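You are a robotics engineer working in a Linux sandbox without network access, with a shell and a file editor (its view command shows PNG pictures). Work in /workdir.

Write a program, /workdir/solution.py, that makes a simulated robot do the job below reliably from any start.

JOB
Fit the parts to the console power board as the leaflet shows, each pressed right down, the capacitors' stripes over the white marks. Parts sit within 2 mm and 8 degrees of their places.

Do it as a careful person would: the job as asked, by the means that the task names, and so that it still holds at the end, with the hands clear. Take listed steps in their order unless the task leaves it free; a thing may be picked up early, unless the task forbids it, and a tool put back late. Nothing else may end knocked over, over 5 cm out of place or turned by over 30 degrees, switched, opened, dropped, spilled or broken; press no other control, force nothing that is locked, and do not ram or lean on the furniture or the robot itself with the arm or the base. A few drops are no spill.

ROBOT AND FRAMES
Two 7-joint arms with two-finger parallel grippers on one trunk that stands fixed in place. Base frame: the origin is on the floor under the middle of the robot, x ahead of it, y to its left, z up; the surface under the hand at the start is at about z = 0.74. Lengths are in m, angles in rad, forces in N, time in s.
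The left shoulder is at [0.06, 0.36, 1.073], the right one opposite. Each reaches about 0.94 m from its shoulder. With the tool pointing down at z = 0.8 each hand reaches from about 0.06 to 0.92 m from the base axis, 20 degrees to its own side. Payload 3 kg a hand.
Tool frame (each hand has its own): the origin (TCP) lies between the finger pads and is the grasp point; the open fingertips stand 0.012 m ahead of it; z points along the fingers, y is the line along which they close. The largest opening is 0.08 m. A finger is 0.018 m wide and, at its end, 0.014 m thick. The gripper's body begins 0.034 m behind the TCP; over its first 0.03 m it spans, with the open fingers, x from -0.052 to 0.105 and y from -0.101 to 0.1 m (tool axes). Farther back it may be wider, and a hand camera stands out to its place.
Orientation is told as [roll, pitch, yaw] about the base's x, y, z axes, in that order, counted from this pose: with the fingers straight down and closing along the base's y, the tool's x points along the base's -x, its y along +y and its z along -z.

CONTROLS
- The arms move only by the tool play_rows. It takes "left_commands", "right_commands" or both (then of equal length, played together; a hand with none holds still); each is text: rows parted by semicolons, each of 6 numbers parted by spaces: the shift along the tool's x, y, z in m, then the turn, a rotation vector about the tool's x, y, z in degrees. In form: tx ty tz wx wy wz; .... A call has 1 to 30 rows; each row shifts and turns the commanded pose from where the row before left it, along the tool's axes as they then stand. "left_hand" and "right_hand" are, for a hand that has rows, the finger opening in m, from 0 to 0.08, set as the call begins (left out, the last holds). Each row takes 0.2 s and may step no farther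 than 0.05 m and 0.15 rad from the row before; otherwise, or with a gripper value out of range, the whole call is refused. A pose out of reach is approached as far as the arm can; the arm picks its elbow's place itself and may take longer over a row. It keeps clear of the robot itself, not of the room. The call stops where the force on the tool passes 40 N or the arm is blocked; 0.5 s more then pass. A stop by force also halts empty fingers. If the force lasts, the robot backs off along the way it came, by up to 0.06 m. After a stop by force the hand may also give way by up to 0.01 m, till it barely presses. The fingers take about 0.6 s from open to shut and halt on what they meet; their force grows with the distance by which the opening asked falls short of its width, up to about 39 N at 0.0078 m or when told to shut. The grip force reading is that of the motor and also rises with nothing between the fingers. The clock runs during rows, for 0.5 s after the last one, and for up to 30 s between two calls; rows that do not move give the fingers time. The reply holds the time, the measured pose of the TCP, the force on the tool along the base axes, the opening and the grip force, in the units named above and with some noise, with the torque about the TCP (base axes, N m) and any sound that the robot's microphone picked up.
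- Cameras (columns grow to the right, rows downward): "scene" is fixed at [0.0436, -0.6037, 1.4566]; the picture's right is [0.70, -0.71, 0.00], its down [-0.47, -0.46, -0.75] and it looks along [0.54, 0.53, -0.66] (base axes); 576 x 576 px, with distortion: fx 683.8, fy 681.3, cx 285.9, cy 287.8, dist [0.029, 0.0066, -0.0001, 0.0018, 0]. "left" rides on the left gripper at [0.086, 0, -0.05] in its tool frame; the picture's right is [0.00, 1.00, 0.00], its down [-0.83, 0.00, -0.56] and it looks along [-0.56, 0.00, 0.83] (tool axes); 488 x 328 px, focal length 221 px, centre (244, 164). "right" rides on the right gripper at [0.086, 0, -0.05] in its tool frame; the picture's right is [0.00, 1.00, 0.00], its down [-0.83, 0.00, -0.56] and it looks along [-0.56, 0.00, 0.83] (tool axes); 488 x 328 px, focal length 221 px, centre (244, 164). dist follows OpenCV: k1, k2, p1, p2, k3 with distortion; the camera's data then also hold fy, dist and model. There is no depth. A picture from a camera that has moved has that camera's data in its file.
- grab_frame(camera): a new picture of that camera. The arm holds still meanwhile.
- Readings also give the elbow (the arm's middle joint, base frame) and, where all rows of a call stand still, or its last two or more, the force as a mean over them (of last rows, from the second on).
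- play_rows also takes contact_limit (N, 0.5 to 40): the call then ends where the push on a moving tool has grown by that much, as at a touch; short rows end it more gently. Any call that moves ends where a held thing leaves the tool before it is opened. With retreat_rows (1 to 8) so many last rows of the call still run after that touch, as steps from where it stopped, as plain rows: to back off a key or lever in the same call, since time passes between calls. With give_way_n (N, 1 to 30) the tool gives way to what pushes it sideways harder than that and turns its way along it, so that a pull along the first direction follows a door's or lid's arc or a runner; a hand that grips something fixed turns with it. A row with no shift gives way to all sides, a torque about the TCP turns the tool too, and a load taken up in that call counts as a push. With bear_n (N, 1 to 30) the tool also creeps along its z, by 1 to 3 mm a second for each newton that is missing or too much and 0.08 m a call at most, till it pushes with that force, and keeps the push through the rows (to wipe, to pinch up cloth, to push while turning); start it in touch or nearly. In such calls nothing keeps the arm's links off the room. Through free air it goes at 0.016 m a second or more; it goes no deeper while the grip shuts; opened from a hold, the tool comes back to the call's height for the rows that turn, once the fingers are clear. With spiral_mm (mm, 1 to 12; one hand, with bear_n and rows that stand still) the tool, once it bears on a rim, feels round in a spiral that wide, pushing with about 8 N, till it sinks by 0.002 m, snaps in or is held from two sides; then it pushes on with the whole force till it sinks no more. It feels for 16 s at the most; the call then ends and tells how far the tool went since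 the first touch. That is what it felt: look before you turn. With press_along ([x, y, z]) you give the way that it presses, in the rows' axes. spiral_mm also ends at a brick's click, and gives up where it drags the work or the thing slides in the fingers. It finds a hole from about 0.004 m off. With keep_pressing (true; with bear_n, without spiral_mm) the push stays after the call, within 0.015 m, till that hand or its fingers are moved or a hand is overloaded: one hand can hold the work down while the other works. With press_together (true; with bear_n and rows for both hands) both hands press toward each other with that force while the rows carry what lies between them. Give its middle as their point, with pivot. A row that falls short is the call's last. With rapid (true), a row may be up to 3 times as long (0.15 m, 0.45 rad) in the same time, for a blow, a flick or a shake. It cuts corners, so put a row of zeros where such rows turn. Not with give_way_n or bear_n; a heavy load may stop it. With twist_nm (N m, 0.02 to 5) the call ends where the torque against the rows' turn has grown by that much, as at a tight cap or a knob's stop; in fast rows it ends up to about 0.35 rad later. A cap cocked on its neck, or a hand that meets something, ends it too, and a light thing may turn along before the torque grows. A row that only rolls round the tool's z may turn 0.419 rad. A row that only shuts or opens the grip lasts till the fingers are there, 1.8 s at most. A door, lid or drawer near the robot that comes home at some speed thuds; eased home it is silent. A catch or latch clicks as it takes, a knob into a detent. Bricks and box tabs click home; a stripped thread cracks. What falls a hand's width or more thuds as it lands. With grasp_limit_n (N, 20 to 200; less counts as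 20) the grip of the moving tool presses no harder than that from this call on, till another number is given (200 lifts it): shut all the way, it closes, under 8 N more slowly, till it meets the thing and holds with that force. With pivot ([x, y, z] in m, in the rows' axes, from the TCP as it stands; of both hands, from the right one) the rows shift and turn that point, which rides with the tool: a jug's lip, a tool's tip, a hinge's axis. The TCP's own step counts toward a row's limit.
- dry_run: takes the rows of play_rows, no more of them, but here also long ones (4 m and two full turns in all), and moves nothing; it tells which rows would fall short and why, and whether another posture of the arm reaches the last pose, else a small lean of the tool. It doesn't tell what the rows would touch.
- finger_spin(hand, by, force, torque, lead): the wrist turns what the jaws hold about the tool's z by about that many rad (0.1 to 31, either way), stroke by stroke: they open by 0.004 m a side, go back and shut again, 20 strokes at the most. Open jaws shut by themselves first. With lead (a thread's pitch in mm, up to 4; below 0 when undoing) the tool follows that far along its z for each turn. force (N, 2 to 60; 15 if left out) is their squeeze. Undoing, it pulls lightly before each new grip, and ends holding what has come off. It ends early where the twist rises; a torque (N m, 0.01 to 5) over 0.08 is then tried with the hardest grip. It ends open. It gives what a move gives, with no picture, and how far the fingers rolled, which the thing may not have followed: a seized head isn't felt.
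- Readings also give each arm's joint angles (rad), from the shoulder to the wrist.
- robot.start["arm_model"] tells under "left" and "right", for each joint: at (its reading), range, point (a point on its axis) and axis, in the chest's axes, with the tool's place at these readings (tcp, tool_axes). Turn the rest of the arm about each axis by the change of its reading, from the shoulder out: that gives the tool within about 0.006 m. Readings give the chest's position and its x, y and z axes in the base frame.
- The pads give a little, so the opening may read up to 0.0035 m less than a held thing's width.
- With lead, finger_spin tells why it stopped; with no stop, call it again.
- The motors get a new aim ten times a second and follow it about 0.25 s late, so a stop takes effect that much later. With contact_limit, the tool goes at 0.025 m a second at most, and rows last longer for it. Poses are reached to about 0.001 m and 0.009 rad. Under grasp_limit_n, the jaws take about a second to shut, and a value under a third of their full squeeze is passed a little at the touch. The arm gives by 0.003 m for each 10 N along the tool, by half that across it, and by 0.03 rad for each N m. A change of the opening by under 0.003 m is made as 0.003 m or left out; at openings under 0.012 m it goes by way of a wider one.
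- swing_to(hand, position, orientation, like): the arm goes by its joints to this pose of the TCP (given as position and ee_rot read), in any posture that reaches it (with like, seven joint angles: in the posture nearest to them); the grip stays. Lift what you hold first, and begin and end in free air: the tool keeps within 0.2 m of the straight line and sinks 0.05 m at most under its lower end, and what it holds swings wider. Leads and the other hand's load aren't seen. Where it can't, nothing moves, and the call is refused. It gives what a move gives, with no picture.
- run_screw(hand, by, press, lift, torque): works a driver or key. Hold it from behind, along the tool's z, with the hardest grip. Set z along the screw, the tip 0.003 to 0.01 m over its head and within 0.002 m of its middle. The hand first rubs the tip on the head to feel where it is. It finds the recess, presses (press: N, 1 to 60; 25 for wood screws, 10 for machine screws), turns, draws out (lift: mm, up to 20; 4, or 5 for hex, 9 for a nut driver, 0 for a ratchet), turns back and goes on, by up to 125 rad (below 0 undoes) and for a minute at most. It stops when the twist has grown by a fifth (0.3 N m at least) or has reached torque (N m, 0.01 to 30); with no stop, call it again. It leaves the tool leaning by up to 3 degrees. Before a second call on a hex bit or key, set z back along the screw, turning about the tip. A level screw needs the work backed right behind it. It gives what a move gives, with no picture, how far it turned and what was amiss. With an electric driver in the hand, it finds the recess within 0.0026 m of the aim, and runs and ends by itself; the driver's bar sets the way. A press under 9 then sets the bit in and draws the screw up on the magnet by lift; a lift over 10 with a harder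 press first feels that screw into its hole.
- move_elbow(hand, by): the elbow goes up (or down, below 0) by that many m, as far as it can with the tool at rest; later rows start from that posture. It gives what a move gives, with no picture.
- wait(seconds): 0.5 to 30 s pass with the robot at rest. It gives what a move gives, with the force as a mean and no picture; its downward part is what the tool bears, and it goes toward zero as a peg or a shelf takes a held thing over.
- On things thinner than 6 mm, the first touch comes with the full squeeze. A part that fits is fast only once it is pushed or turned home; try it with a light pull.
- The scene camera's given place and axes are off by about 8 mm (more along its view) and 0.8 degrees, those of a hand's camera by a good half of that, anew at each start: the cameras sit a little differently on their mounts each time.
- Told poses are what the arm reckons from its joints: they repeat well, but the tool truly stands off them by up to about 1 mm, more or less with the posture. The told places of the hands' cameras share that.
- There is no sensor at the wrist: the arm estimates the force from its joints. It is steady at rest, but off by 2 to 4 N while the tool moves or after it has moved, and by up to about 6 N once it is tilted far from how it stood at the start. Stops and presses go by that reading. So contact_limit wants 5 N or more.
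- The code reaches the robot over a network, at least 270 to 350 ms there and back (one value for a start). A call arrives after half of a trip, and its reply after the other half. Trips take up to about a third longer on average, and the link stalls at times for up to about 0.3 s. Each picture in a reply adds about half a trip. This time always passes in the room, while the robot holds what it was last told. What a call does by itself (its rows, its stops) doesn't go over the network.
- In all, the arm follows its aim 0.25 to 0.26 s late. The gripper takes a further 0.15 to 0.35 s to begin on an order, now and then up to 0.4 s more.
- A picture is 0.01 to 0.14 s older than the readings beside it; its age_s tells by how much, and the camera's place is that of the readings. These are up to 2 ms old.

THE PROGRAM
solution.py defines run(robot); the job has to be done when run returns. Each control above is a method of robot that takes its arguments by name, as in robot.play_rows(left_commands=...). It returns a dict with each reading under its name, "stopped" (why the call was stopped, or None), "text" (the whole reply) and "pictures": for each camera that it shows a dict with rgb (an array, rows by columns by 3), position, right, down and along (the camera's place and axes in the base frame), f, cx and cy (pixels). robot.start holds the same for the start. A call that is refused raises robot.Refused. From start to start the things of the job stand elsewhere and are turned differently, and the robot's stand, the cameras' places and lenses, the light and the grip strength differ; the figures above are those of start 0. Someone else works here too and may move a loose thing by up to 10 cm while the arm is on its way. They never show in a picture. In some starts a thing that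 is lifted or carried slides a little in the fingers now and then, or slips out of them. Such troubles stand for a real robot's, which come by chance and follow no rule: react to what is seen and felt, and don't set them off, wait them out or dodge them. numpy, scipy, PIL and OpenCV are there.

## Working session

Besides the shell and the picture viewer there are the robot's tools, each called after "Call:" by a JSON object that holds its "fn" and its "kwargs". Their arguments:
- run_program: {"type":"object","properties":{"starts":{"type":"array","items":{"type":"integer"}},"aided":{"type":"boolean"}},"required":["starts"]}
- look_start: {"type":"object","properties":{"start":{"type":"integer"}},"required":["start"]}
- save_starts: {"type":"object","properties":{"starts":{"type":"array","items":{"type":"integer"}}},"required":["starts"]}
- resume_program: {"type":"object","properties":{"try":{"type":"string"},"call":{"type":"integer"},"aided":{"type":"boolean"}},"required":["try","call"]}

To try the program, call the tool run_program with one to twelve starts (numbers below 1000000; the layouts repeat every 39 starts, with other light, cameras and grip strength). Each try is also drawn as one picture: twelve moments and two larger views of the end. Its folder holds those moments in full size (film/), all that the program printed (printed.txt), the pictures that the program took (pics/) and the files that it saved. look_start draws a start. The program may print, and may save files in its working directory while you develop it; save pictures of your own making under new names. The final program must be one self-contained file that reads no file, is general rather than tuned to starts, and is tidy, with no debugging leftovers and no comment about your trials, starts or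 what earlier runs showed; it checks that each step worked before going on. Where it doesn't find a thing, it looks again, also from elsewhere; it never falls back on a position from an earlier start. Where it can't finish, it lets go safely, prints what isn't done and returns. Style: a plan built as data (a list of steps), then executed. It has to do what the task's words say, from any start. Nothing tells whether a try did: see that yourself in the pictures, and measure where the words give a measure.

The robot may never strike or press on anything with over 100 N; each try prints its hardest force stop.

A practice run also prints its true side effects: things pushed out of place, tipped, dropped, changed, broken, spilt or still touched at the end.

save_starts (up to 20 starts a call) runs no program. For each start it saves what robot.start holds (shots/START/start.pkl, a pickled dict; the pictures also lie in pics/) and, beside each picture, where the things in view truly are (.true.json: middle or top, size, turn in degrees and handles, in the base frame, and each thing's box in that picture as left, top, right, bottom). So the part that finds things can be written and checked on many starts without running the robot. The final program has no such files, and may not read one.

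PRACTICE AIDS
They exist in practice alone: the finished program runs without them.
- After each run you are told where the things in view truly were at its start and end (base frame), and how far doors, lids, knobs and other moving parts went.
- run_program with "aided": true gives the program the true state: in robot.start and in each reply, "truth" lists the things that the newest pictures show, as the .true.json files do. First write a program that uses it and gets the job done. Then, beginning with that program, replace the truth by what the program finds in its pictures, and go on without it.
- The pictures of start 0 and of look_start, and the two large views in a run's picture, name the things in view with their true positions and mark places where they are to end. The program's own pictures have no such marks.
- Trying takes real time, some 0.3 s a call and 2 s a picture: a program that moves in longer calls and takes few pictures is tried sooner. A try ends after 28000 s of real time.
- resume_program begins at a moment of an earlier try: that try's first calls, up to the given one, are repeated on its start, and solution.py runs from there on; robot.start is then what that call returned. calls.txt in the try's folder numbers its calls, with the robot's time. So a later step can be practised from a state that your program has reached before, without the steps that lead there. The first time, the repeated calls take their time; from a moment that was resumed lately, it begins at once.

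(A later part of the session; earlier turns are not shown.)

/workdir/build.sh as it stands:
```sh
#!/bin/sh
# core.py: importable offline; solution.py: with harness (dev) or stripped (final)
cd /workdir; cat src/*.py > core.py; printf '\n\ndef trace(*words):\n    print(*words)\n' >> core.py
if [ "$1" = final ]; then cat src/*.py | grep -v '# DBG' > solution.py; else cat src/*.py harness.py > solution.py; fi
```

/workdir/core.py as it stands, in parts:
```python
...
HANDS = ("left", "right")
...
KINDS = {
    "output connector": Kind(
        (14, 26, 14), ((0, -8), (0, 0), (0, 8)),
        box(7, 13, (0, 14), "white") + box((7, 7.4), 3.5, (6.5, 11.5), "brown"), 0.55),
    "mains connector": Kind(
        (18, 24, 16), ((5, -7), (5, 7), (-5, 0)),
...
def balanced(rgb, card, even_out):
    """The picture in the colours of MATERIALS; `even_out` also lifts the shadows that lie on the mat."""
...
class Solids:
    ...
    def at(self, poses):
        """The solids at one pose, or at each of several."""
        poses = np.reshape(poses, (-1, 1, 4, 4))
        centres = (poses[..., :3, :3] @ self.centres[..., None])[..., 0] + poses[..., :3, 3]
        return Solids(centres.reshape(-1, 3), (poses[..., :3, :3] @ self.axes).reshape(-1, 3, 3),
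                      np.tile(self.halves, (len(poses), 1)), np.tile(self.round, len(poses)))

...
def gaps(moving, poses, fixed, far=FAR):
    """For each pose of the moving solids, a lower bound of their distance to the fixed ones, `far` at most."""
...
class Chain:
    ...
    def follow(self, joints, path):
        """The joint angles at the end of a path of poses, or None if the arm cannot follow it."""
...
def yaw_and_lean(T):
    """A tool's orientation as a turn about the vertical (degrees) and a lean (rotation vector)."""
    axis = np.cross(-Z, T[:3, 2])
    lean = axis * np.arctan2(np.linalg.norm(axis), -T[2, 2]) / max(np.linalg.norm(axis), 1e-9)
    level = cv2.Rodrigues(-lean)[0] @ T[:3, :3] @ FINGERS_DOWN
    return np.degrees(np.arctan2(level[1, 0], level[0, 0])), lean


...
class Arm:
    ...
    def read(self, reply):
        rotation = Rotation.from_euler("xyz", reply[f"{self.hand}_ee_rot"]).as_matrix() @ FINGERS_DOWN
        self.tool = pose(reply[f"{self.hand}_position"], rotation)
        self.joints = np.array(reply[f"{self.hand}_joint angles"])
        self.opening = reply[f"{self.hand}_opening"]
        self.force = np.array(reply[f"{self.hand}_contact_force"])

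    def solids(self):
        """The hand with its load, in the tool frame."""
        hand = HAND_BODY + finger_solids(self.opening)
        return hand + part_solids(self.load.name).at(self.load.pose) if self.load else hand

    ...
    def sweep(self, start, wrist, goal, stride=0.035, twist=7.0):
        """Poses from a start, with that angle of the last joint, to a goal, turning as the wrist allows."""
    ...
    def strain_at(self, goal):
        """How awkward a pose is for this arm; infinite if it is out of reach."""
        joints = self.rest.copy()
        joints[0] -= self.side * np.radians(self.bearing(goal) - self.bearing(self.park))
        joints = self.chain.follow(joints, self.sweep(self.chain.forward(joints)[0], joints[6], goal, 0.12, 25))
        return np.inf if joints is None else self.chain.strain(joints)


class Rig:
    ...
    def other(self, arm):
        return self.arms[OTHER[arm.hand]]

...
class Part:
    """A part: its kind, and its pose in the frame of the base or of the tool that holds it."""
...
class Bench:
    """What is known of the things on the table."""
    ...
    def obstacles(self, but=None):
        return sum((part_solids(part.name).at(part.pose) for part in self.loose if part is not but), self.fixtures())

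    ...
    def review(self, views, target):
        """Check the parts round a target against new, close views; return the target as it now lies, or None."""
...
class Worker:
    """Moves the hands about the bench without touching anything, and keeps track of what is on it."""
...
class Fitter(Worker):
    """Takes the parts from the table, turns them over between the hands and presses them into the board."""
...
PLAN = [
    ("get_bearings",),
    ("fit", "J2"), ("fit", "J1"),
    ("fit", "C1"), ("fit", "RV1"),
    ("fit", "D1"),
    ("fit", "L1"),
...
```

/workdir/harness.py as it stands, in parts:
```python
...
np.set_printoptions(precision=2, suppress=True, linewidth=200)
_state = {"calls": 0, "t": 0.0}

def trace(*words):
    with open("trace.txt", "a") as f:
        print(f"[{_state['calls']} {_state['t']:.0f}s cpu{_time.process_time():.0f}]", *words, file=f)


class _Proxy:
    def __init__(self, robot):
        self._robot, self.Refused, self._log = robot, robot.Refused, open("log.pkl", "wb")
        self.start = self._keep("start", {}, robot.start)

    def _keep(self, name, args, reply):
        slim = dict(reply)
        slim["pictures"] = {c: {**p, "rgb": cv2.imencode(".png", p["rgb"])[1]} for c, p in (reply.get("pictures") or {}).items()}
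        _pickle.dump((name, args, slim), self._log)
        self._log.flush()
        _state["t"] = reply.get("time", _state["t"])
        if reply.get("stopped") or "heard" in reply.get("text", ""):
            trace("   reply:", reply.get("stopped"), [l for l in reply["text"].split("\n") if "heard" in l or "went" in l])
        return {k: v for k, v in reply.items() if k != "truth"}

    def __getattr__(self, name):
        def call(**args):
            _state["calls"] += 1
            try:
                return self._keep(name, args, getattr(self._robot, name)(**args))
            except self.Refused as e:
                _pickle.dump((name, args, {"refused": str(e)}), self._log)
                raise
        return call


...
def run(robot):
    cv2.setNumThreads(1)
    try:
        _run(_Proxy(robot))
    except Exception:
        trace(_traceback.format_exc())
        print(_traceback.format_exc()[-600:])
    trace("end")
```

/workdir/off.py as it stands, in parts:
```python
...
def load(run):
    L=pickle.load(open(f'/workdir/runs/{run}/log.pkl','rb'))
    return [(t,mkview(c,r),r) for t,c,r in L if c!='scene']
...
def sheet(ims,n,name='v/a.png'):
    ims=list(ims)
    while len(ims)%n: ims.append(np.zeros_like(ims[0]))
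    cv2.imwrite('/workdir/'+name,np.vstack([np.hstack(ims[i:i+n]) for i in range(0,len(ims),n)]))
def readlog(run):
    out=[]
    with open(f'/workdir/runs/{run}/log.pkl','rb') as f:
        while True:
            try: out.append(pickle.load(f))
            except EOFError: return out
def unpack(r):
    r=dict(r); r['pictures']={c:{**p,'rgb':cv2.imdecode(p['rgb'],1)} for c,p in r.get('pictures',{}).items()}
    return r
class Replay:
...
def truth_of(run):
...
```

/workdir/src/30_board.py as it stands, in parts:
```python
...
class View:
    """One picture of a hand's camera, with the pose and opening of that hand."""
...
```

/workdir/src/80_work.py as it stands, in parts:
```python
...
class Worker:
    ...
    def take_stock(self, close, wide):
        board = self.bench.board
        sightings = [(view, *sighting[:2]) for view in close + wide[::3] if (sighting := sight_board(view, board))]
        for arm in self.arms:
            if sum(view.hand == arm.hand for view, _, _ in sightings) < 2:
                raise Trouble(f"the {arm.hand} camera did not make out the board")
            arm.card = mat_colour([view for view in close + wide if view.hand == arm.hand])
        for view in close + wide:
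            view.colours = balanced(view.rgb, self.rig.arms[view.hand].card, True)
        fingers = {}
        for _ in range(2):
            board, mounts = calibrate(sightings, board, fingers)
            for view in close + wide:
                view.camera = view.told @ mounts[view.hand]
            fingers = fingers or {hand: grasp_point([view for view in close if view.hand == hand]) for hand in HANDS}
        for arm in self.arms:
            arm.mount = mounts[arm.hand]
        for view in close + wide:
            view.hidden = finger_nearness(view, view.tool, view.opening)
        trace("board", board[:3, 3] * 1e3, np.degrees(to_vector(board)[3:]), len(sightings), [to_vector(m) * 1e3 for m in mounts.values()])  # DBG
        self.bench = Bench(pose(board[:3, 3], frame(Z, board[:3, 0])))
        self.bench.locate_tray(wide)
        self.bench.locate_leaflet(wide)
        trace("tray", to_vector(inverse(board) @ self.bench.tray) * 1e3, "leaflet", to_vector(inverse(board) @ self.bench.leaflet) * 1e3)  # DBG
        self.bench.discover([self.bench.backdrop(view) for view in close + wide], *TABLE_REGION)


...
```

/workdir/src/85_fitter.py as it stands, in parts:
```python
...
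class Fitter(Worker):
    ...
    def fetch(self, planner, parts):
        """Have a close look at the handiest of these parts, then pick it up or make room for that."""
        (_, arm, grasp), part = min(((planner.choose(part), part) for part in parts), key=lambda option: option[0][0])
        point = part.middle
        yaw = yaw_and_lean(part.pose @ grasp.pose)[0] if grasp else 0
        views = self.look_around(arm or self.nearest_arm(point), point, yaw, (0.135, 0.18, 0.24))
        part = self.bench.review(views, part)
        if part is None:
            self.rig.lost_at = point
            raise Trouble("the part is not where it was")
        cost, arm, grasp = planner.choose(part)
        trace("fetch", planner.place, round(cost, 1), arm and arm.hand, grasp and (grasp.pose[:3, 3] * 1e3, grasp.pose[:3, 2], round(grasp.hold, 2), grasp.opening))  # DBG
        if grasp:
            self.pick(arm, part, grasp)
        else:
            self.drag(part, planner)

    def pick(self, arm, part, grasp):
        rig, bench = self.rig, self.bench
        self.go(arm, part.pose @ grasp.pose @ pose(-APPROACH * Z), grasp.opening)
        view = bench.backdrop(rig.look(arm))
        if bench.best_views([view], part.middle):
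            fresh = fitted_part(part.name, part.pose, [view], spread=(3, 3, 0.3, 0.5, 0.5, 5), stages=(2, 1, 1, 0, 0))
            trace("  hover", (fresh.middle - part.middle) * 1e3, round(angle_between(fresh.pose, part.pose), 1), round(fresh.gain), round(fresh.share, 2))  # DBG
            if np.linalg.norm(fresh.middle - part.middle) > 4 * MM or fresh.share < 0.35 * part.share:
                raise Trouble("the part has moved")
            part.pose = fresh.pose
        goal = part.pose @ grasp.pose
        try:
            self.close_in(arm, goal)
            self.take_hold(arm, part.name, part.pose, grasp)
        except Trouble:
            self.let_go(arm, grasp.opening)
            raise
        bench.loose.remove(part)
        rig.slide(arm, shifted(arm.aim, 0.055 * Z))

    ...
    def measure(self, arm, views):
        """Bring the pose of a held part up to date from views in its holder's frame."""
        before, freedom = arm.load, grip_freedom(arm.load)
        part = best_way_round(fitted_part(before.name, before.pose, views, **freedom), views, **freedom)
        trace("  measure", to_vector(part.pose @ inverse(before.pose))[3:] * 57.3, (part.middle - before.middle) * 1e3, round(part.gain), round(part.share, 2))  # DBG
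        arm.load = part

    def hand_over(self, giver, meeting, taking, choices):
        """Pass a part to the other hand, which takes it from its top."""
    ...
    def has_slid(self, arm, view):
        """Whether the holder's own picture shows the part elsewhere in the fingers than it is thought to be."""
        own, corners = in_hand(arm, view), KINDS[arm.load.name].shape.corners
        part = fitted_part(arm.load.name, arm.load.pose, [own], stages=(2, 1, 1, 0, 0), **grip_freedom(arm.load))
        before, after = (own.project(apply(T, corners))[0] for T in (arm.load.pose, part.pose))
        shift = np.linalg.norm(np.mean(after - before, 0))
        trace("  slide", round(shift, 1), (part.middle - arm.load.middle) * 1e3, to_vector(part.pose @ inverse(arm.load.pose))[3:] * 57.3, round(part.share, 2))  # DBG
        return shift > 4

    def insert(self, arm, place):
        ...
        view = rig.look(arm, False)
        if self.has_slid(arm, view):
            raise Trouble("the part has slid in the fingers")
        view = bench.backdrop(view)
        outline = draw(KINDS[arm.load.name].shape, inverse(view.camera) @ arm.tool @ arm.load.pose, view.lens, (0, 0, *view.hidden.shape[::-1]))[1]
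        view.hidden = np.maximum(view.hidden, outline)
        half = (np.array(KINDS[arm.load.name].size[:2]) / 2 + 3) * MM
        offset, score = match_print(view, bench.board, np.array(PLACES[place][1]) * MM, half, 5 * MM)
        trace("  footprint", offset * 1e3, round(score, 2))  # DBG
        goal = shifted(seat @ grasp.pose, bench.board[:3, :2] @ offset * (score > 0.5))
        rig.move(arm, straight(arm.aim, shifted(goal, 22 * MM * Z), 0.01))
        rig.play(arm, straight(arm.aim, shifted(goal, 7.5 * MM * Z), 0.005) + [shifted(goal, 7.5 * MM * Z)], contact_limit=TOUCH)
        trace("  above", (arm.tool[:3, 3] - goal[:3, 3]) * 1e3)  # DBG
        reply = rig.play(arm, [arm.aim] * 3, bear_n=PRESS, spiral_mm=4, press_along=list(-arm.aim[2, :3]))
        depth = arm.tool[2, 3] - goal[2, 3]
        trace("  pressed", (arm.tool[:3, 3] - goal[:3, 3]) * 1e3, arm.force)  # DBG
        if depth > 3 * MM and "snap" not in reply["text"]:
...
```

Call:
{"fn": "run_program", "kwargs": {"starts": [0,4], "aided": true}}

```text
start 0: the program ran to its end; ended at 417 s after 168 calls; force stops 0; side effects: none; picture: runs/009_start0/film.png
truly, at the start (base frame, m): mains connector middle [0.357, 0.137, 0.751], turned 155.0 degrees; disc varistor middle [0.465, 0.13, 0.763], turned -90.0 degrees; film capacitor middle [0.605, -0.31, 0.763], turned 0.0 degrees; copper choke middle [0.456, -0.165, 0.758], turned 140.0 degrees; bridge rectifier middle [0.465, -0.25, 0.763], turned 90.0 degrees; large capacitor middle [0.486, 0.325, 0.751], turned -43.0 degrees; large capacitor middle [0.509, -0.299, 0.759], turned 2.0 degrees; transistor heat sink middle [0.39, -0.058, 0.756], turned -94.0 degrees; transformer middle [0.508, -0.404, 0.765], turned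 -136.0 degrees; small capacitor middle [0.725, 0.157, 0.748], turned 175.0 degrees; small capacitor middle [0.654, -0.251, 0.756], turned -84.0 degrees; small capacitor middle [0.49, 0.05, 0.756], turned 175.0 degrees; output connector middle [0.414, -0.286, 0.755], turned -73.0 degrees; leaflet middle [0.78, -0.09, 0.873], turned -90.0 degrees; console power board middle [0.565, -0.09, 0.757], turned -90.0 degrees; green job tray middle [0.525, -0.09, 0.767], turned -90.0 degrees
truly, at the end (base frame, m): mains connector middle [0.357, 0.137, 0.751], turned 155.0 degrees; disc varistor middle [0.465, 0.13, 0.763], turned -90.0 degrees; copper choke middle [0.456, -0.165, 0.758], turned 140.0 degrees; large capacitor middle [0.486, 0.325, 0.751], turned -43.0 degrees; transistor heat sink middle [0.39, -0.058, 0.756], turned -94.0 degrees; transformer middle [0.508, -0.404, 0.765], turned -137.0 degrees; small capacitor middle [0.725, 0.157, 0.748], turned 175.0 degrees; small capacitor middle [0.654, -0.251, 0.756], turned -84.0 degrees; small capacitor middle [0.49, 0.05, 0.756], turned 175.0 degrees; output connector middle [0.416, 0.084, 0.755], turned 0.0 degrees; green job tray middle [0.525, -0.09, 0.767], turned -90.0 degrees; console power board middle [0.565, -0.09, 0.757], turned -90.0 degrees; leaflet middle [0.78, -0.09, 0.873], turned -90.0 degrees
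truly, parts that move: white parts box inner wall turns from 90 (shut) to 0 (open) degrees: 0 at the start, 0 to 0 on the way, 0 at the end; white parts box wall top turns from 90 (shut) to 0 (open) degrees: -0 at the start, -0 to -0 on the way, -0 at the end
Traceback (most recent call last):
  File "solution.py", line 2121, in run
    _run(_Proxy(robot))
    ~~~~^^^^^^^^^^^^^^^
  File "solution.py", line 2073, in run
    getattr(fitter, skill)(*arguments)
    ~~~~~~~~~~~~~~~~~~~~~~^^^^^^^^^^^^
  File "solution.py", line 1801, in fit
    raise Trouble(f"the {PLACES[place][0]} did not go into {place}")
<run_path>.Trouble: the output connector did not go into J2

start 4: the program ran to its end; ended at 164 s after 78 calls; force stops 0; side effects: power outlet is still touched; picture: runs/009_start4/film.png
truly, at the start (base frame, m): mains connector middle [0.375, 0.189, 0.757], turned 109.0 degrees; disc varistor middle [0.365, 0.13, 0.763], turned -90.0 degrees; film capacitor middle [0.538, -0.296, 0.753], turned 161.0 degrees; copper choke middle [0.302, 0.121, 0.758], turned -66.0 degrees; bridge rectifier middle [0.365, -0.25, 0.763], turned 90.0 degrees; large capacitor middle [0.445, 0.176, 0.759], turned 77.0 degrees; large capacitor middle [0.408, -0.326, 0.759], turned -177.0 degrees; transistor heat sink middle [0.346, -0.011, 0.756], turned -169.0 degrees; transformer middle [0.473, -0.392, 0.765], turned -163.0 degrees; small capacitor middle [0.537, 0.219, 0.756], turned -76.0 degrees; small capacitor middle [0.482, -0.241, 0.756], turned 8.0 degrees; small capacitor middle [0.325, 0.06, 0.756], turned -1.0 degrees; output connector middle [0.351, -0.057, 0.755], turned 131.0 degrees; leaflet middle [0.683, -0.037, 0.873], turned -90.0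 degrees; console power board middle [0.465, -0.09, 0.757], turned -90.0 degrees; green job tray middle [0.425, -0.09, 0.767], turned -90.0 degrees
truly, at the end (base frame, m): film capacitor middle [0.538, -0.296, 0.753], turned 161.0 degrees; copper choke middle [0.302, 0.121, 0.758], turned -66.0 degrees; bridge rectifier middle [0.365, -0.25, 0.763], turned 90.0 degrees; large capacitor middle [0.408, -0.326, 0.759], turned -177.0 degrees; transistor heat sink middle [0.346, -0.011, 0.756], turned -169.0 degrees; transformer middle [0.473, -0.392, 0.765], turned -163.0 degrees; small capacitor middle [0.482, -0.241, 0.756], turned 8.0 degrees; small capacitor middle [0.325, 0.06, 0.756], turned -1.0 degrees; output connector middle [0.371, -0.085, 0.876], turned 76.0 degrees; green job tray middle [0.425, -0.09, 0.767], turned -90.0 degrees; console power board middle [0.465, -0.09, 0.757], turned -90.0 degrees; leaflet middle [0.683, -0.037, 0.873], turned -90.0 degrees; white parts box inner wall middle [0.372, -0.8, 0.741], turned to 0.0 degrees (shut 90.0, open 0.0); white parts box wall top middle [0.372, -0.825, 0.741], turned to -0.0 degrees (shut 90.0, open 0.0)
truly, parts that move: white parts box inner wall turns from 90 (shut) to 0 (open) degrees: 0 at the start, 0 to 0 on the way, 0 at the end; white parts box wall top turns from 90 (shut) to 0 (open) degrees: -0 at the start, -0 to -0 on the way, -0 at the end
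Traceback (most recent call last):
  File "solution.py", line 2121, in run
    _run(_Proxy(robot))
    ~~~~^^^^^^^^^^^^^^^
  File "solution.py", line 2073, in run
    getattr(fitter, skill)(*arguments)
    ~~~~~~~~~~~~~~~~~~~~~~^^^^^^^^^^^^
  File "solution.py", line 1801, in fit
    raise Trouble(f"the {PLACES[place][0]} did not go into {place}")
<run_path>.Trouble: the output connector did not go into J2
```

```bash
cd /workdir && for r in 009_start0 009_start4; do grep -v spot runs/$r/trace.txt | cut -c1-220 | head -42; done
```

```text
[46 70s cpu5] board [565.43 -90.28 766.22] [ -0.04  -0.05 -90.1 ] 13 [array([-3.28,  0.91,  1.88, -6.36,  7.26,  2.66]), array([ 2.3 , -1.15, -4.08,  0.05, -6.8 , -2.12])]
[46 70s cpu6] tray [ -0.02 -40.   -18.    -0.11   0.98  -0.  ] leaflet [ -0.03 121.2  -26.01  -0.11   0.98   4.36]
[51 98s cpu16]     ways 286 [242, 225, 232] 246 179
[51 98s cpu16]   review output connector -> output connector [ 415.83 -289.28  753.27] [1.   0.   0.02] 286 286 0.59
[51 98s cpu19] fetch J2 0.7 left (array([11.3 , -0.  ,  4.63]), array([-0.98,  0.  ,  0.21]), np.float64(0.77), np.float64(0.04))
[53 105s cpu19]   hover [ 0.04 -0.66 -0.49] 0.4 160 0.33
[55 109s cpu19]   close in [ 0.25  0.59 -0.84]
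[56 111s cpu19]   grip 25.5 of 26.0
[61 122s cpu20]     ways 24 [22, 29, 22] 30 179
[61 122s cpu20]   measure [ -39.14  -10.39 -174.08] [ 0.12  1.86 -3.3 ] 30 0.08
[61 122s cpu20] TROUBLE the part sits otherwise in the fingers than was planned
[61 122s cpu20] set down 1.4 [-174. -108.    7.]
[72 156s cpu21]     ways 269 [237, 214, 212] 240 180
[72 156s cpu21]   review output connector -> output connector [417.98  81.16 753.35] [ 0.99 -0.02 -0.12] 213 269 0.58
[72 156s cpu23] fetch J2 0.4 right (array([ 9.8 , -0.  ,  4.63]), array([-0.98,  0.  ,  0.21]), np.float64(0.99), np.float64(0.04))
[75 166s cpu23]   hover [ 1.38  0.57 -0.09] 1.6 295 0.6
[77 170s cpu23]   close in [-1.57  0.37  0.32]
[78 172s cpu23]   grip 25.5 of 26.0
[83 183s cpu23]     ways 28 [35, 33, 33] 34 178
[83 183s cpu23]   measure [173.02  -5.17 -30.62] [-0.66  1.81 -1.76] 34 0.1
[83 183s cpu23] TROUBLE the part sits otherwise in the fingers than was planned
[83 183s cpu24] set down 1.4 [  29. -108.    7.]
[87 196s cpu24]    reply: stopped in row 5 (right hand): the force on the tool changed by as much as was asked; the commanded pose now lies on the row's line, as far along as the tool got []
[94 214s cpu25]     ways 318 [271, 247, 251] 270 180
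[94 214s cpu25]   review output connector -> output connector [ 418.43 -122.29  752.97] [ 1.   -0.01  0.02] 271 318 0.66
[94 214s cpu26] fetch J2 2.8 right (array([11.3 , -0.  , -2.13]), array([-0.98,  0.  , -0.21]), np.float64(0.22), np.float64(0.04))
[97 224s cpu26]   hover [-0.18  0.76 -0.15] 1.0 368 0.73
[99 228s cpu26]   close in [ 1.44 -0.39  0.43]
[100 230s cpu26]   grip 25.5 of 26.0
[105 241s cpu26]     ways 54 [57, 58, 54] 56 180
[105 241s cpu26]   measure [  29.58    2.74 -176.48] [ 1.   -0.6  -1.41] 56 0.11
[105 241s cpu26] TROUBLE the part sits otherwise in the fingers than was planned
[105 241s cpu26] set down 0.5 [  29. -108.    7.]
[116 270s cpu28]     ways 293 [258, 238, 237] 257 180
[116 270s cpu28]   review output connector -> output connector [ 416.98 -118.87  752.12] [ 0.99  0.02 -0.13] 238 293 0.63
[116 270s cpu29] fetch J2 1.1 right (array([11.3 , -0.  ,  4.63]), array([-0.98,  0.  ,  0.21]), np.float64(0.77), np.float64(0.04))
[119 280s cpu29]   hover [-0.87  1.85  0.08] 1.4 251 0.51
[121 285s cpu29]   close in [ 0.25  0.65 -0.03]
[122 287s cpu29]   grip 25.5 of 26.0
[127 296s cpu29]     ways 18 [26, 25, 30] 31 175
[127 296s cpu29]   measure [  3.45 176.93  -9.03] [ 0.39  1.84 -4.06] 31 0.09
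[127 296s cpu29] TROUBLE the part sits otherwise in the fingers than was planned
[46 74s cpu5] board [465.03 -89.71 765.92] [ -0.     0.03 -90.12] 12 [array([-2.81, -1.82, -7.87,  3.55, -2.42,  6.1 ]), array([-0.37, -2.95, -5.77, -7.57,  3.65,  1.03])]
[46 74s cpu6] tray [  0.01 -41.29 -18.02   0.36  -0.29  -0.  ] leaflet [-49.99 123.81 -25.97   0.36  -0.29  -4.36]
[51 102s cpu17]     ways 264 [222, 206, 207] 220 179
[51 102s cpu17]   review output connector -> output connector [348.8  -52.73 752.67] [ 1.   -0.    0.01] 264 264 0.52
[51 102s cpu19] fetch J2 2.1 left (array([10. , -0. , -2.5]), array([-1.,  0., -0.]), np.float64(0.32), np.float64(0.04))
[53 108s cpu20]   hover [ 0.21  0.19 -0.21] 0.7 288 0.57
[55 112s cpu20]   close in [ 1.4  -0.09 -0.23]
[56 114s cpu20]   grip 25.7 of 26.0
[61 126s cpu20]     ways 136 [126, 127, 128] 125 179
[61 126s cpu20]   measure [-1.23  1.14  4.81] [ 0.69  1.73 -3.34] 136 0.28
[61 126s cpu20] TROUBLE the part sits otherwise in the fingers than was planned
[63 134s cpu21] TROUBLE no clear way for the right hand
[64 136s cpu22] TROUBLE no clear way for the right hand
[65 138s cpu22] TROUBLE no clear way for the right hand
[66 140s cpu23] TROUBLE no clear way for the right hand
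[67 142s cpu24] TROUBLE no clear way for the right hand
[68 144s cpu24] TROUBLE no clear way for the right hand
[69 146s cpu25] TROUBLE no clear way for the right hand
[70 148s cpu26] TROUBLE no clear way for the right hand
[71 150s cpu27] TROUBLE no clear way for the right hand
[72 152s cpu27] TROUBLE no clear way for the right hand
[73 154s cpu28] TROUBLE no clear way for the right hand
[74 156s cpu29] TROUBLE no clear way for the right hand
[75 158s cpu29] TROUBLE no clear way for the right hand
[76 160s cpu30] TROUBLE no clear way for the right hand
[77 162s cpu31] TROUBLE no clear way for the right hand
[78 164s cpu32] TROUBLE no clear way for the right hand
[78 164s cpu32] Traceback (most recent call last):
  File "solution.py", line 2121, in run
    _run(_Proxy(robot))
    ~~~~^^^^^^^^^^^^^^^
  File "solution.py", line 2073, in run
    getattr(fitter, skill)(*arguments)
    ~~~~~~~~~~~~~~~~~~~~~~^^^^^^^^^^^^
  File "solution.py", line 1801, in fit
    raise Trouble(f"the {PLACES[place][0]} did not go into {place}")
<run_path>.Trouble: the output connector did not go into J2

[78 164s cpu32] end
```

```bash
cd /workdir && df -h . | tail -1 && du -sh runs/009* && python - <<'E'
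s=open('harness.py').read()
s=s.replace('''class _Proxy:''','''def keep(tag, views, **things):
    import zlib
    slim = []
    for v in views:
        d = dict(vars(v))
        d["call"] = _state["rgb"][zlib.crc32(v.rgb[::7, ::7].tobytes())]
        d["rgb"] = None
        d["even"] = float(np.std(v.colours[..., 1] / (v.rgb[..., 1] + 1e-3), where=v.rgb[..., 1] > 20)) > 1e-4
        d["card"] = _state["cards"][v.hand]
        d["colours"] = None
        d["hidden"] = v.hidden.astype(np.float16)
        slim.append(d)
    for k, t in things.items():
        if isinstance(t, Part):
            things[k] = dict(vars(t))
        if isinstance(t, Bench):
            things[k] = {**vars(t), "loose": [dict(vars(p)) for p in t.loose]}
    with open("keep.pkl", "ab") as f:
        _pickle.dump(zlib.compress(_pickle.dumps((tag, _state["calls"], slim, things))), f)


class _Proxy:''')
s=s.replace('''_state = {"calls": 0, "t": 0.0}''','''_state = {"calls": 0, "t": 0.0, "rgb": {}, "cards": {}}''')
s=s.replace('''        _pickle.dump((name, args, slim), self._log)
''','''        if name == "grab_frame":
            import zlib
            _state["rgb"][zlib.crc32(reply["pictures"][args["camera"]]["rgb"][::7, ::7].tobytes())] = _state["calls"]
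        _pickle.dump((name, args, slim), self._log)
''')
s=s.replace('''        if reply.get("stopped") or "heard" in reply.get("text", ""):
            trace("   reply:", reply.get("stopped"), [l for l in reply["text"].split("\\n") if "heard" in l or "went" in l])''','''        if reply.get("stopped") or "heard" in reply.get("text", ""):
            trace("   reply:", str(reply.get("stopped"))[:110], [l for l in reply["text"].split("\\n") if "heard" in l or "went" in l])''')
s=s.replace("print(_traceback.format_exc()[-600:])","print(_traceback.format_exc()[-100:])")
open('harness.py','w').write(s)
s=open('build.sh').read()
s=s.replace("print(*words)\\n'","print(*words)\\n\\n\\ndef keep(*a, **k):\\n    pass\\n\\n\\n_state = {\"cards\": {}}\\n'")
open('build.sh','w').write(s)
s=open('src/80_work.py').read()
s=s.replace('''        for view in close + wide:
            view.colours''','''            _state["cards"][arm.hand] = arm.card  # DBG
        for view in close + wide:
            view.colours''')
open('src/80_work.py','w').write(s)
s=open('src/85_fitter.py').read()
s=s.replace('''        arm.load = part

''','''        keep("measure", views, before=before, after=part, tool=arm.tool, opening=arm.opening, hand=arm.hand)  # DBG
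        arm.load = part

''')
s=s.replace('''        part = self.bench.review(views, part)
''','''        keep("review", views, before=part, bench=self.bench)  # DBG
        part = self.bench.review(views, part)
''')
s=s.replace('''            trace("  hover",''','''            keep("hover", [view], before=part, after=fresh)  # DBG
            trace("  hover",''')
s=s.replace('''        trace("  slide",''','''        keep("slide", [own], before=arm.load, after=part, tool=arm.tool)  # DBG
        trace("  slide",''')
s=s.replace('''        trace("  footprint",''','''        keep("footprint", [view], bench=bench, place=place)  # DBG
        trace("  footprint",''')
open('src/85_fitter.py','w').write(s)
E
cat >> off.py <<'E'
import zlib
def kept(run,tags=None):
    log=readlog(run); out=[]
    with open(f'/workdir/runs/{run}/keep.pkl','rb') as f:
        while True:
            try: tag,call,slim,things=pickle.loads(zlib.decompress(pickle.load(f)))
            except EOFError: return out
            if tags and tag not in tags: continue
            V=[]
            for d in slim:
                c,card,even=d.pop('call'),d.pop('card'),d.pop('even')
                v=View(**d); v.rgb=cv2.imdecode(log[c][2]['pictures'][v.hand]['rgb'],1); v.hidden=v.hidden.astype(np.float32)
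                v.colours=balanced(v.rgb,card,even); v.call=c; v.card=card; v.truth=log[c][2].get('truth'); V.append(v)
            for k,t in things.items():
                if isinstance(t,dict) and 'name' in t: things[k]=Part(**t)
                elif isinstance(t,dict) and 'board' in t:
                    B=Bench(t['board']); vars(B).update(t); B.loose=[Part(**p) for p in t['loose']]; things[k]=B
            out.append((tag,call,V,things))
E
cat > t16.py <<'E'
from off import *
ims=[]
for run,cs in (('009_start0',(60,61,82,83)),('009_start4',(60,61))):
    log=readlog(run)
    for c in cs: ims.append(cv2.rotate(list(unpack(log[c][2])['pictures'].values())[0]['rgb'][...,::-1],cv2.ROTATE_180))
sheet(ims,2)
E
python t16.py
```

```text
/dev/vda        252G  2.2G   79G   3% /
31M	runs/009_start0
18M	runs/009_start4
```

View /workdir/v/a.png

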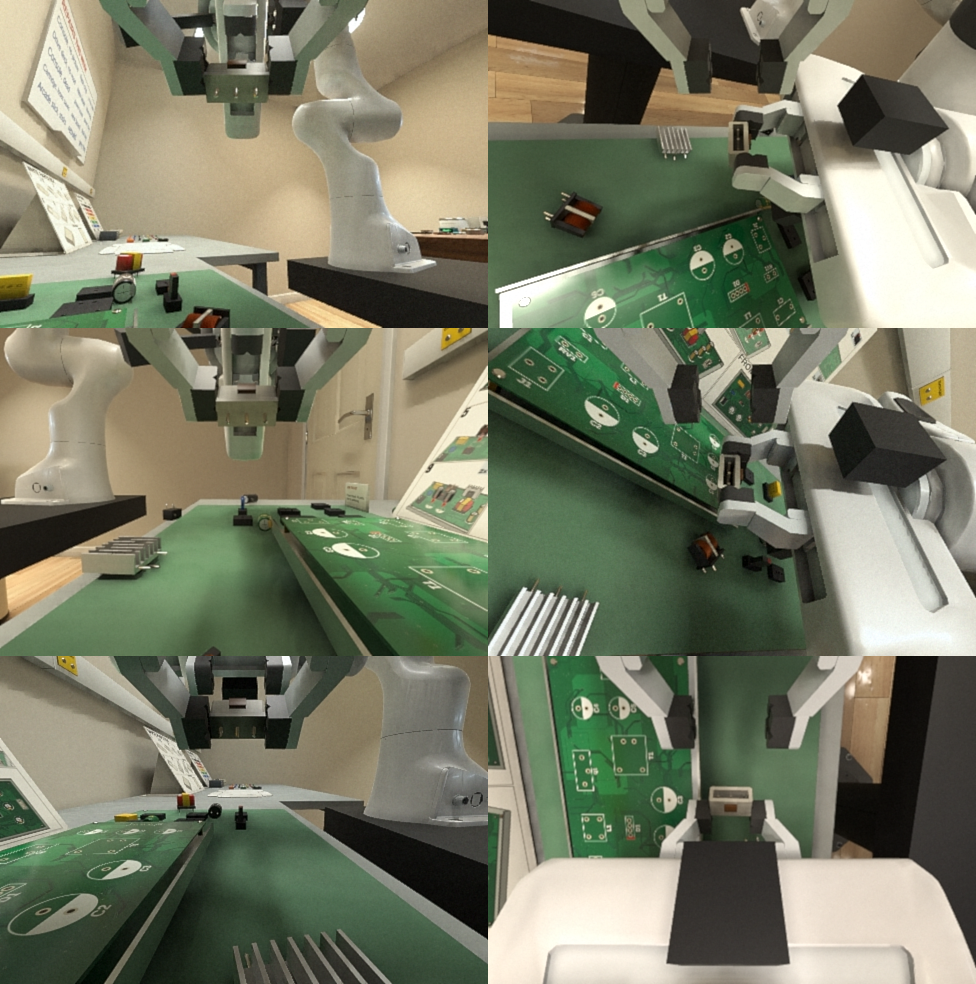

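```bash
cd /workdir && cat > t16.py <<'E'
from off import *
ims=[]
for run,c,(x,y) in (('009_start0',61,(252,150)),('009_start0',83,(242,145)),('009_start4',61,(243,145))):
    log=readlog(run)
    im=cv2.rotate(list(unpack(log[c][2])['pictures'].values())[0]['rgb'][...,::-1],cv2.ROTATE_180)
    ims.append(cv2.resize(im[y-32:y+32,x-32:x+32],None,fx=6,fy=6,interpolation=cv2.INTER_CUBIC))
sheet(ims,3)
E
python t16.py; cat viewparts.py | head -30; ls v pics | head -40
```

```text
import cv2, numpy as np, pickle, sys
def crops(run, names, half=50, sc=4, gain=1.0):
    L=pickle.load(open(run+'/log.pkl','rb'))
    out=[]
    for tag,c,r in L:
        if tag=='board' or tag[0] not in names: continue
        p=r['pictures'][c]; d=np.array(tag[1])-p['position']
        u=p['cx']+p['f']*(d@p['right'])/(d@p['along']); v=p['cy']+p['f']*(d@p['down'])/(d@p['along'])
        im=cv2.getRectSubPix(np.ascontiguousarray(p['rgb'][:,:,::-1]),(2*half,2*half),(float(round(u))+.5,float(round(v))+.5))
        im=(255*(im/255.)**gain).astype(np.uint8)
        out.append(cv2.resize(cv2.rotate(im,cv2.ROTATE_180),None,fx=sc,fy=sc,interpolation=cv2.INTER_CUBIC))
    return out
def sheet(ims,n):
    while len(ims)%n: ims.append(np.zeros_like(ims[0]))
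    return np.vstack([np.hstack(ims[i:i+n]) for i in range(0,len(ims),n)])
if __name__=='__main__':
    ims=[]
    for n in ('mains connector','copper choke','transistor heat sink','transformer','output connector'):
        for run in ('runs/005_start1','runs/005_start16'): ims+=crops(run,[n],sc=3,gain=0.7)
    cv2.imwrite('v/a.png',sheet(ims,6))
    ims=[]
    for n in ('disc varistor','bridge rectifier','film capacitor','large capacitor','small capacitor'):
        for run in ('runs/005_start1','runs/005_start16'): ims+=crops(run,[n],sc=3,gain=0.7)
    cv2.imwrite('v/b.png',sheet(ims[:36],6))
pics:

v:
a.png
b.png
c.png
fits.pkl
o1.txt
o2.txt
```

View /workdir/v/a.png

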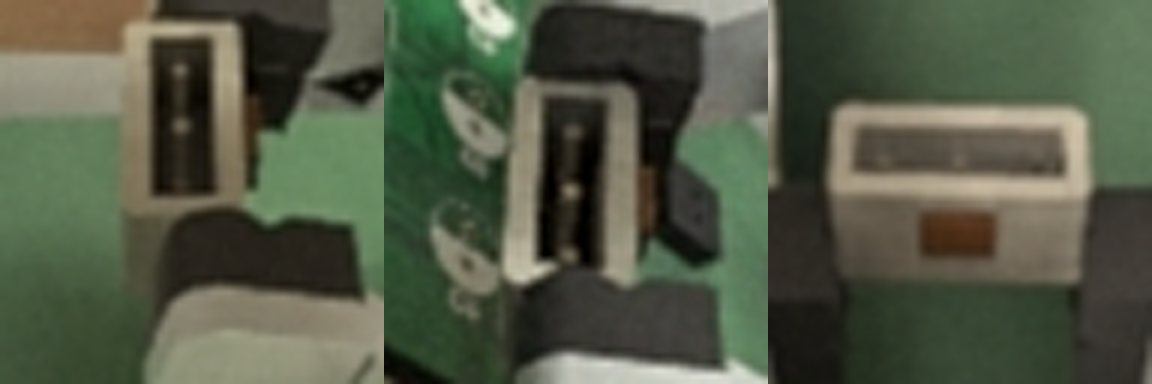

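View /workdir/runs/009_start4/film.png

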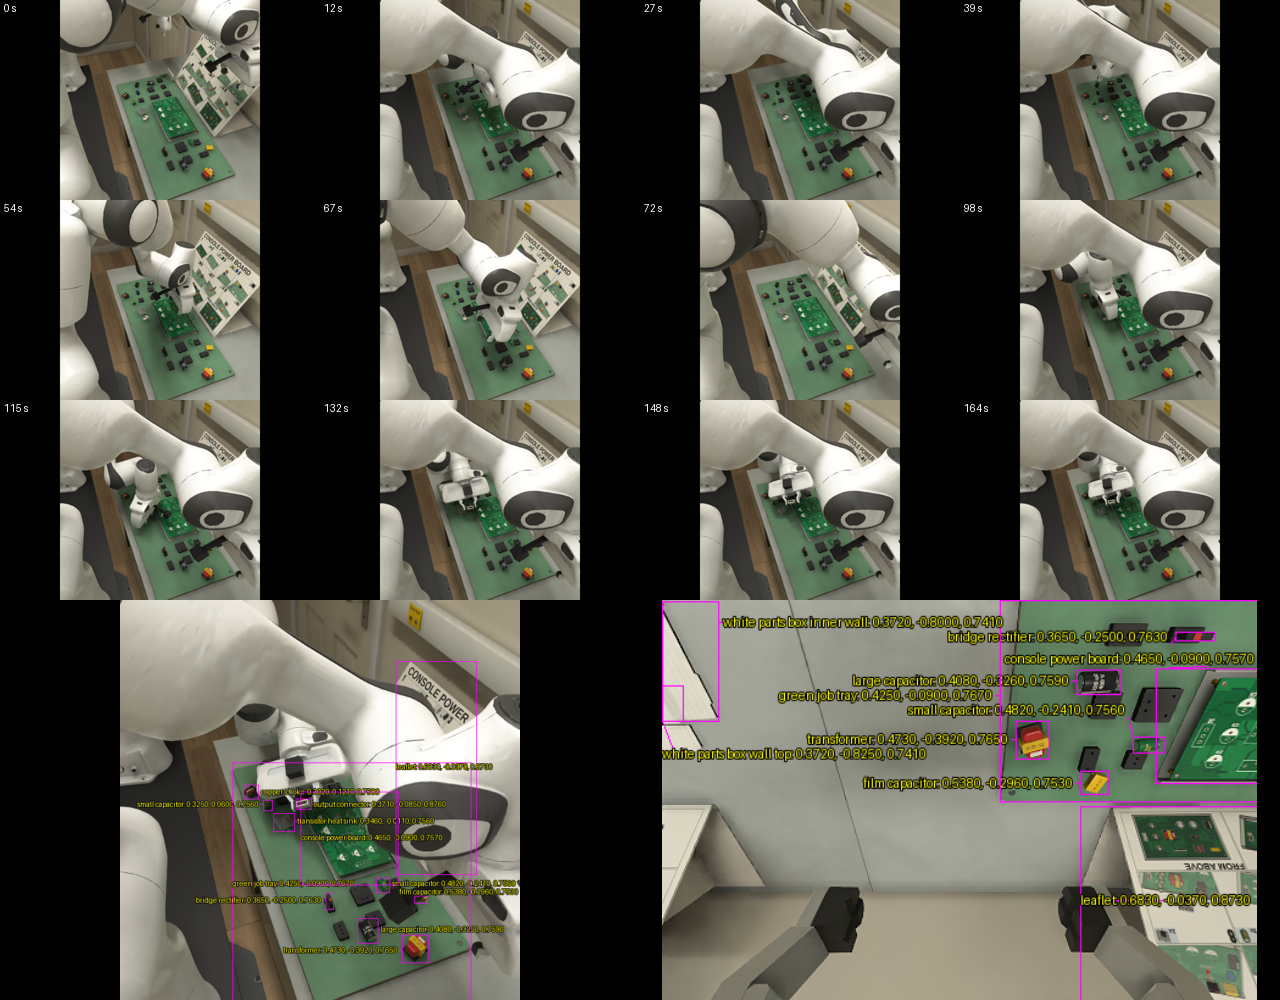

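```bash
cd /workdir && cat > t18.py <<'E'
from off import *
log=readlog(sys.argv[1])
for c in map(int,sys.argv[2:]):
    n,a,r=log[c]
    print(c,n,{k:(v if len(str(v))<40 else str(v).count(';')+1) for k,v in a.items()})
    if 'left_position' in r:
        for h in HANDS: print('   ',h,np.array(r[h+'_position'])*1e3,np.degrees(r[h+'_ee_rot']).round(),np.array(r[h+'_joint angles']),'elbow',np.array(r[h+'_elbow']),'F',r[h+'_contact_force'],r[h+'_opening'])
E
python t18.py 009_start4 56 57 58 59 62 63 64 78
```

```text
56 play_rows {'left_commands': 5, 'left_hand': 0.0}
    left [356.7 -60.5 762.4] [  0.  -1. 133.] [ 0.47  0.58  0.42  2.27 -0.57  0.41 -2.59] elbow [0.26 0.22 1.3 ] F [0.6, 0.3, -0.1] 0.0257
    right [ 440.1 -478.8 1019.3] [-0. -0.  0.] [-0.15 -0.4  -0.15  2.62 -0.07  0.91 -0.24] elbow [ 0.01 -0.37  1.4 ] F [0.6, -0.2, -0.1] 0.0799
57 play_rows {'left_commands': 7}
    left [356.1 -59.9 817.6] [  0.  -1. 133.] [ 0.37  0.44  0.54  2.31 -0.46  0.52 -2.68] elbow [0.23 0.25 1.33] F [-0.9, -1.3, -0.6] 0.0257
    right [ 440.1 -478.8 1019.3] [-0. -0.  0.] [-0.15 -0.39 -0.15  2.62 -0.07  0.91 -0.24] elbow [ 0.01 -0.37  1.4 ] F [0.4, -0.2, -0.1] 0.0799
58 play_rows {'left_commands': 22}
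    left [364.7 -67.1 840. ] [  0. -45. -90.] [-0.33  0.93  1.17  2.56  0.38 -0.36 -1.52] elbow [0.34 0.38 1.24] F [-0.2, -2.1, -2.0] 0.0257
    right [ 440.1 -478.8 1019.3] [-0. -0.  0.] [-0.15 -0.4  -0.15  2.62 -0.07  0.91 -0.24] elbow [ 0.01 -0.37  1.4 ] F [0.9, -0.4, 0.1] 0.0799
59 play_rows {'right_commands': 16, 'right_hand': 0.034}
    left [364.4 -67.2 839. ] [  0. -45. -90.] [-0.33  0.93  1.17  2.56  0.38 -0.36 -1.52] elbow [0.34 0.38 1.24] F [-0.7, 0.4, -2.6] 0.0257
    right [ 364.6 -120.   879. ] [  0.  45. -90.] [ 0.4  -0.07  0.12  2.79  1.63  0.67  0.61] elbow [ 0.11 -0.33  1.39] F [-1.8, -1.8, 1.0] 0.0338
62 play_rows {'right_commands': 16, 'right_hand': 0.08}
    left [364.5 -67.2 839. ] [  0. -45. -90.] [-0.33  0.93  1.16  2.56  0.38 -0.36 -1.52] elbow [0.34 0.38 1.24] F [-1.1, 0.1, -2.9] 0.0257
    right [ 440.5 -479.6 1019.6] [-0.  0.  0.] [-0.14 -0.39 -0.16  2.62 -0.08  0.92 -0.24] elbow [ 0.01 -0.37  1.4 ] F [-0.2, 0.9, -0.7] 0.0794
63 play_rows {'left_commands': 8}
    left [375.  -77.8 872.2] [  43.  -59. -151.] [-0.64  1.36  1.2   2.51 -0.13 -0.04 -1.99] elbow [0.36 0.49 1.11] F [-1.6, -1.5, -1.9] 0.0257
    right [ 440.5 -479.4 1019.5] [-0.  0. -0.] [-0.14 -0.39 -0.16  2.62 -0.08  0.92 -0.24] elbow [ 0.01 -0.37  1.4 ] F [-0.7, 0.0, 0.3] 0.0794
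64 play_rows {'left_commands': 2}
    left [375.  -77.8 872.1] [  43.  -59. -151.] [-0.64  1.36  1.2   2.51 -0.13 -0.04 -1.99] elbow [0.36 0.49 1.11] F [-1.5, -1.6, -1.8] 0.0257
    right [ 440.5 -479.4 1019.5] [-0.  0. -0.] [-0.14 -0.39 -0.16  2.62 -0.08  0.92 -0.24] elbow [ 0.01 -0.37  1.4 ] F [-0.7, -0.2, 0.2] 0.0794
78 play_rows {'left_commands': 2}
    left [375.  -77.8 872.1] [  43.  -59. -151.] [-0.64  1.36  1.2   2.51 -0.13 -0.04 -1.99] elbow [0.36 0.49 1.11] F [-1.6, -1.6, -1.5] 0.0257
    right [ 440.5 -479.4 1019.5] [-0.  0. -0.] [-0.14 -0.39 -0.16  2.62 -0.08  0.92 -0.24] elbow [ 0.01 -0.37  1.4 ] F [-0.5, 0.3, 0.2] 0.0794
```

```bash
cd /workdir && ls runs/009_start4; grep -n -i -E "outlet|touch" runs/009_start4/log.txt runs/009_start4/printed.txt runs/009_start4/calls.txt | cut -c1-300 | head; tail -c 900 runs/009_start4/log.txt; grep -l -i outlet shots/*/pics/*.true.json | head -3; python - <<'E'
from off import *
for run in ('009_start4','009_start0'):
    print({(t['name'],tuple(t['centre']),tuple(t['size'])) for t in truth_of(run) if t['name'] not in KINDS})
E
```

```text
calls.txt
film
film.png
log.pkl
pics
printed.txt
solution.py
trace.txt
{('leaflet', (0.683, -0.037, 0.873), (0.42, 0.193, 0.265)), ('console power board', (0.465, -0.09, 0.757), (0.238, 0.138, 0.018)), ('green job tray', (0.425, -0.09, 0.767), (0.66, 0.3, 0.054))}grep: runs/009_start4/log.txt: No such file or directory
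tail: cannot open 'runs/009_start4/log.txt' for reading: No such file or directory
Traceback (most recent call last):
  File "<stdin>", line 3, in <module>
KeyError: 'size'
```

View /workdir/runs/009_start4/film/11_164s.png

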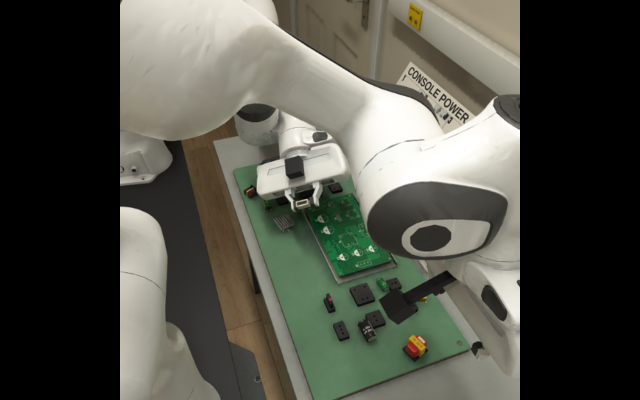

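```bash
cd /workdir && ./build.sh && cat > rp.py <<'E'
from off import *
cv2.setNumThreads(1)
def replay(run,until=None,quiet=True):
    """run the plan on a log until the first Trouble after call `until` or divergence"""
    rp=Replay(run,True); F=Fitter(rp)
    class Stop(BaseException): pass
    def tr(*a):
        if not quiet or rp.i>=(until or 0): print(rp.i,*a)
        if until and rp.i>=until and a[0]=='TROUBLE': raise Stop()
    core.trace=tr
    try:
        for skill,*args in PLAN: getattr(F,skill)(*args)
    except (Stop,KeyboardInterrupt) as e: print('stop',rp.i,e)
    return F
E
cat > t19.py <<'E'
from rp import *
G=[]
old=Worker.route
def route(s,arm,goal,opening=None):
    r=old(s,arm,goal,opening)
    if r is None: G.append((arm,goal,opening))
    return r
Worker.route=route
F=replay('009_start4',63)
arm,goal,op=G[-1]; o=F.rig.other(arm)
print(yaw_and_lean(goal),goal[:3,3],arm.strain_at(goal))
path=arm.sweep(arm.aim,arm.joints[6],goal)
print(gaps(arm.solids(),path,o.solids().at(o.tool))*1e3, gaps(arm.solids(),path,F.bench.obstacles())*1e3)
j=arm.joints
for T in path:
    j=arm.chain.follow(j,[T]); print(j)
    if j is None: break
print(arm.chain.low,arm.chain.high)
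E
python t19.py
```

```text
63 TROUBLE no clear way for the right hand
stop 63 
(np.float64(161.94463272518246), array([ 0.25, -0.56,  0.  ])) [ 0.34 -0.1   0.92] 0.2743294939063594
[30.   30.   30.   30.   30.   30.   30.   30.   30.   30.   30.   30.   30.   30.   30.   30.   30.   30.   30.   30.   30.   22.6   9.99  2.4 ] [30. 30. 30. 30. 30. 30. 30. 30. 30. 30. 30. 30. 30. 30. 30. 30. 30. 30. 30. 30. 30. 30. 30. 30.]
[-0.12 -0.43 -0.16  2.66 -0.07  0.88 -0.34]
[-0.09 -0.46 -0.16  2.71 -0.05  0.85 -0.43]
[-0.06 -0.49 -0.15  2.75 -0.04  0.81 -0.53]
[-0.03 -0.52 -0.15  2.79 -0.03  0.78 -0.62]
[ 0.   -0.55 -0.15  2.83 -0.02  0.74 -0.7 ]
[ 0.04 -0.57 -0.15  2.87 -0.01  0.71 -0.79]
[ 0.08 -0.6  -0.15  2.91 -0.01  0.67 -0.87]
[ 0.12 -0.62 -0.14  2.94 -0.    0.63 -0.95]
[ 0.16 -0.64 -0.14  2.98  0.    0.58 -1.03]
None
[-2.86 -1.73 -2.86  0.5  -2.86 -0.58 -3.65] [2.86 1.73 2.86 3.04 2.86 3.12 2.08]
```

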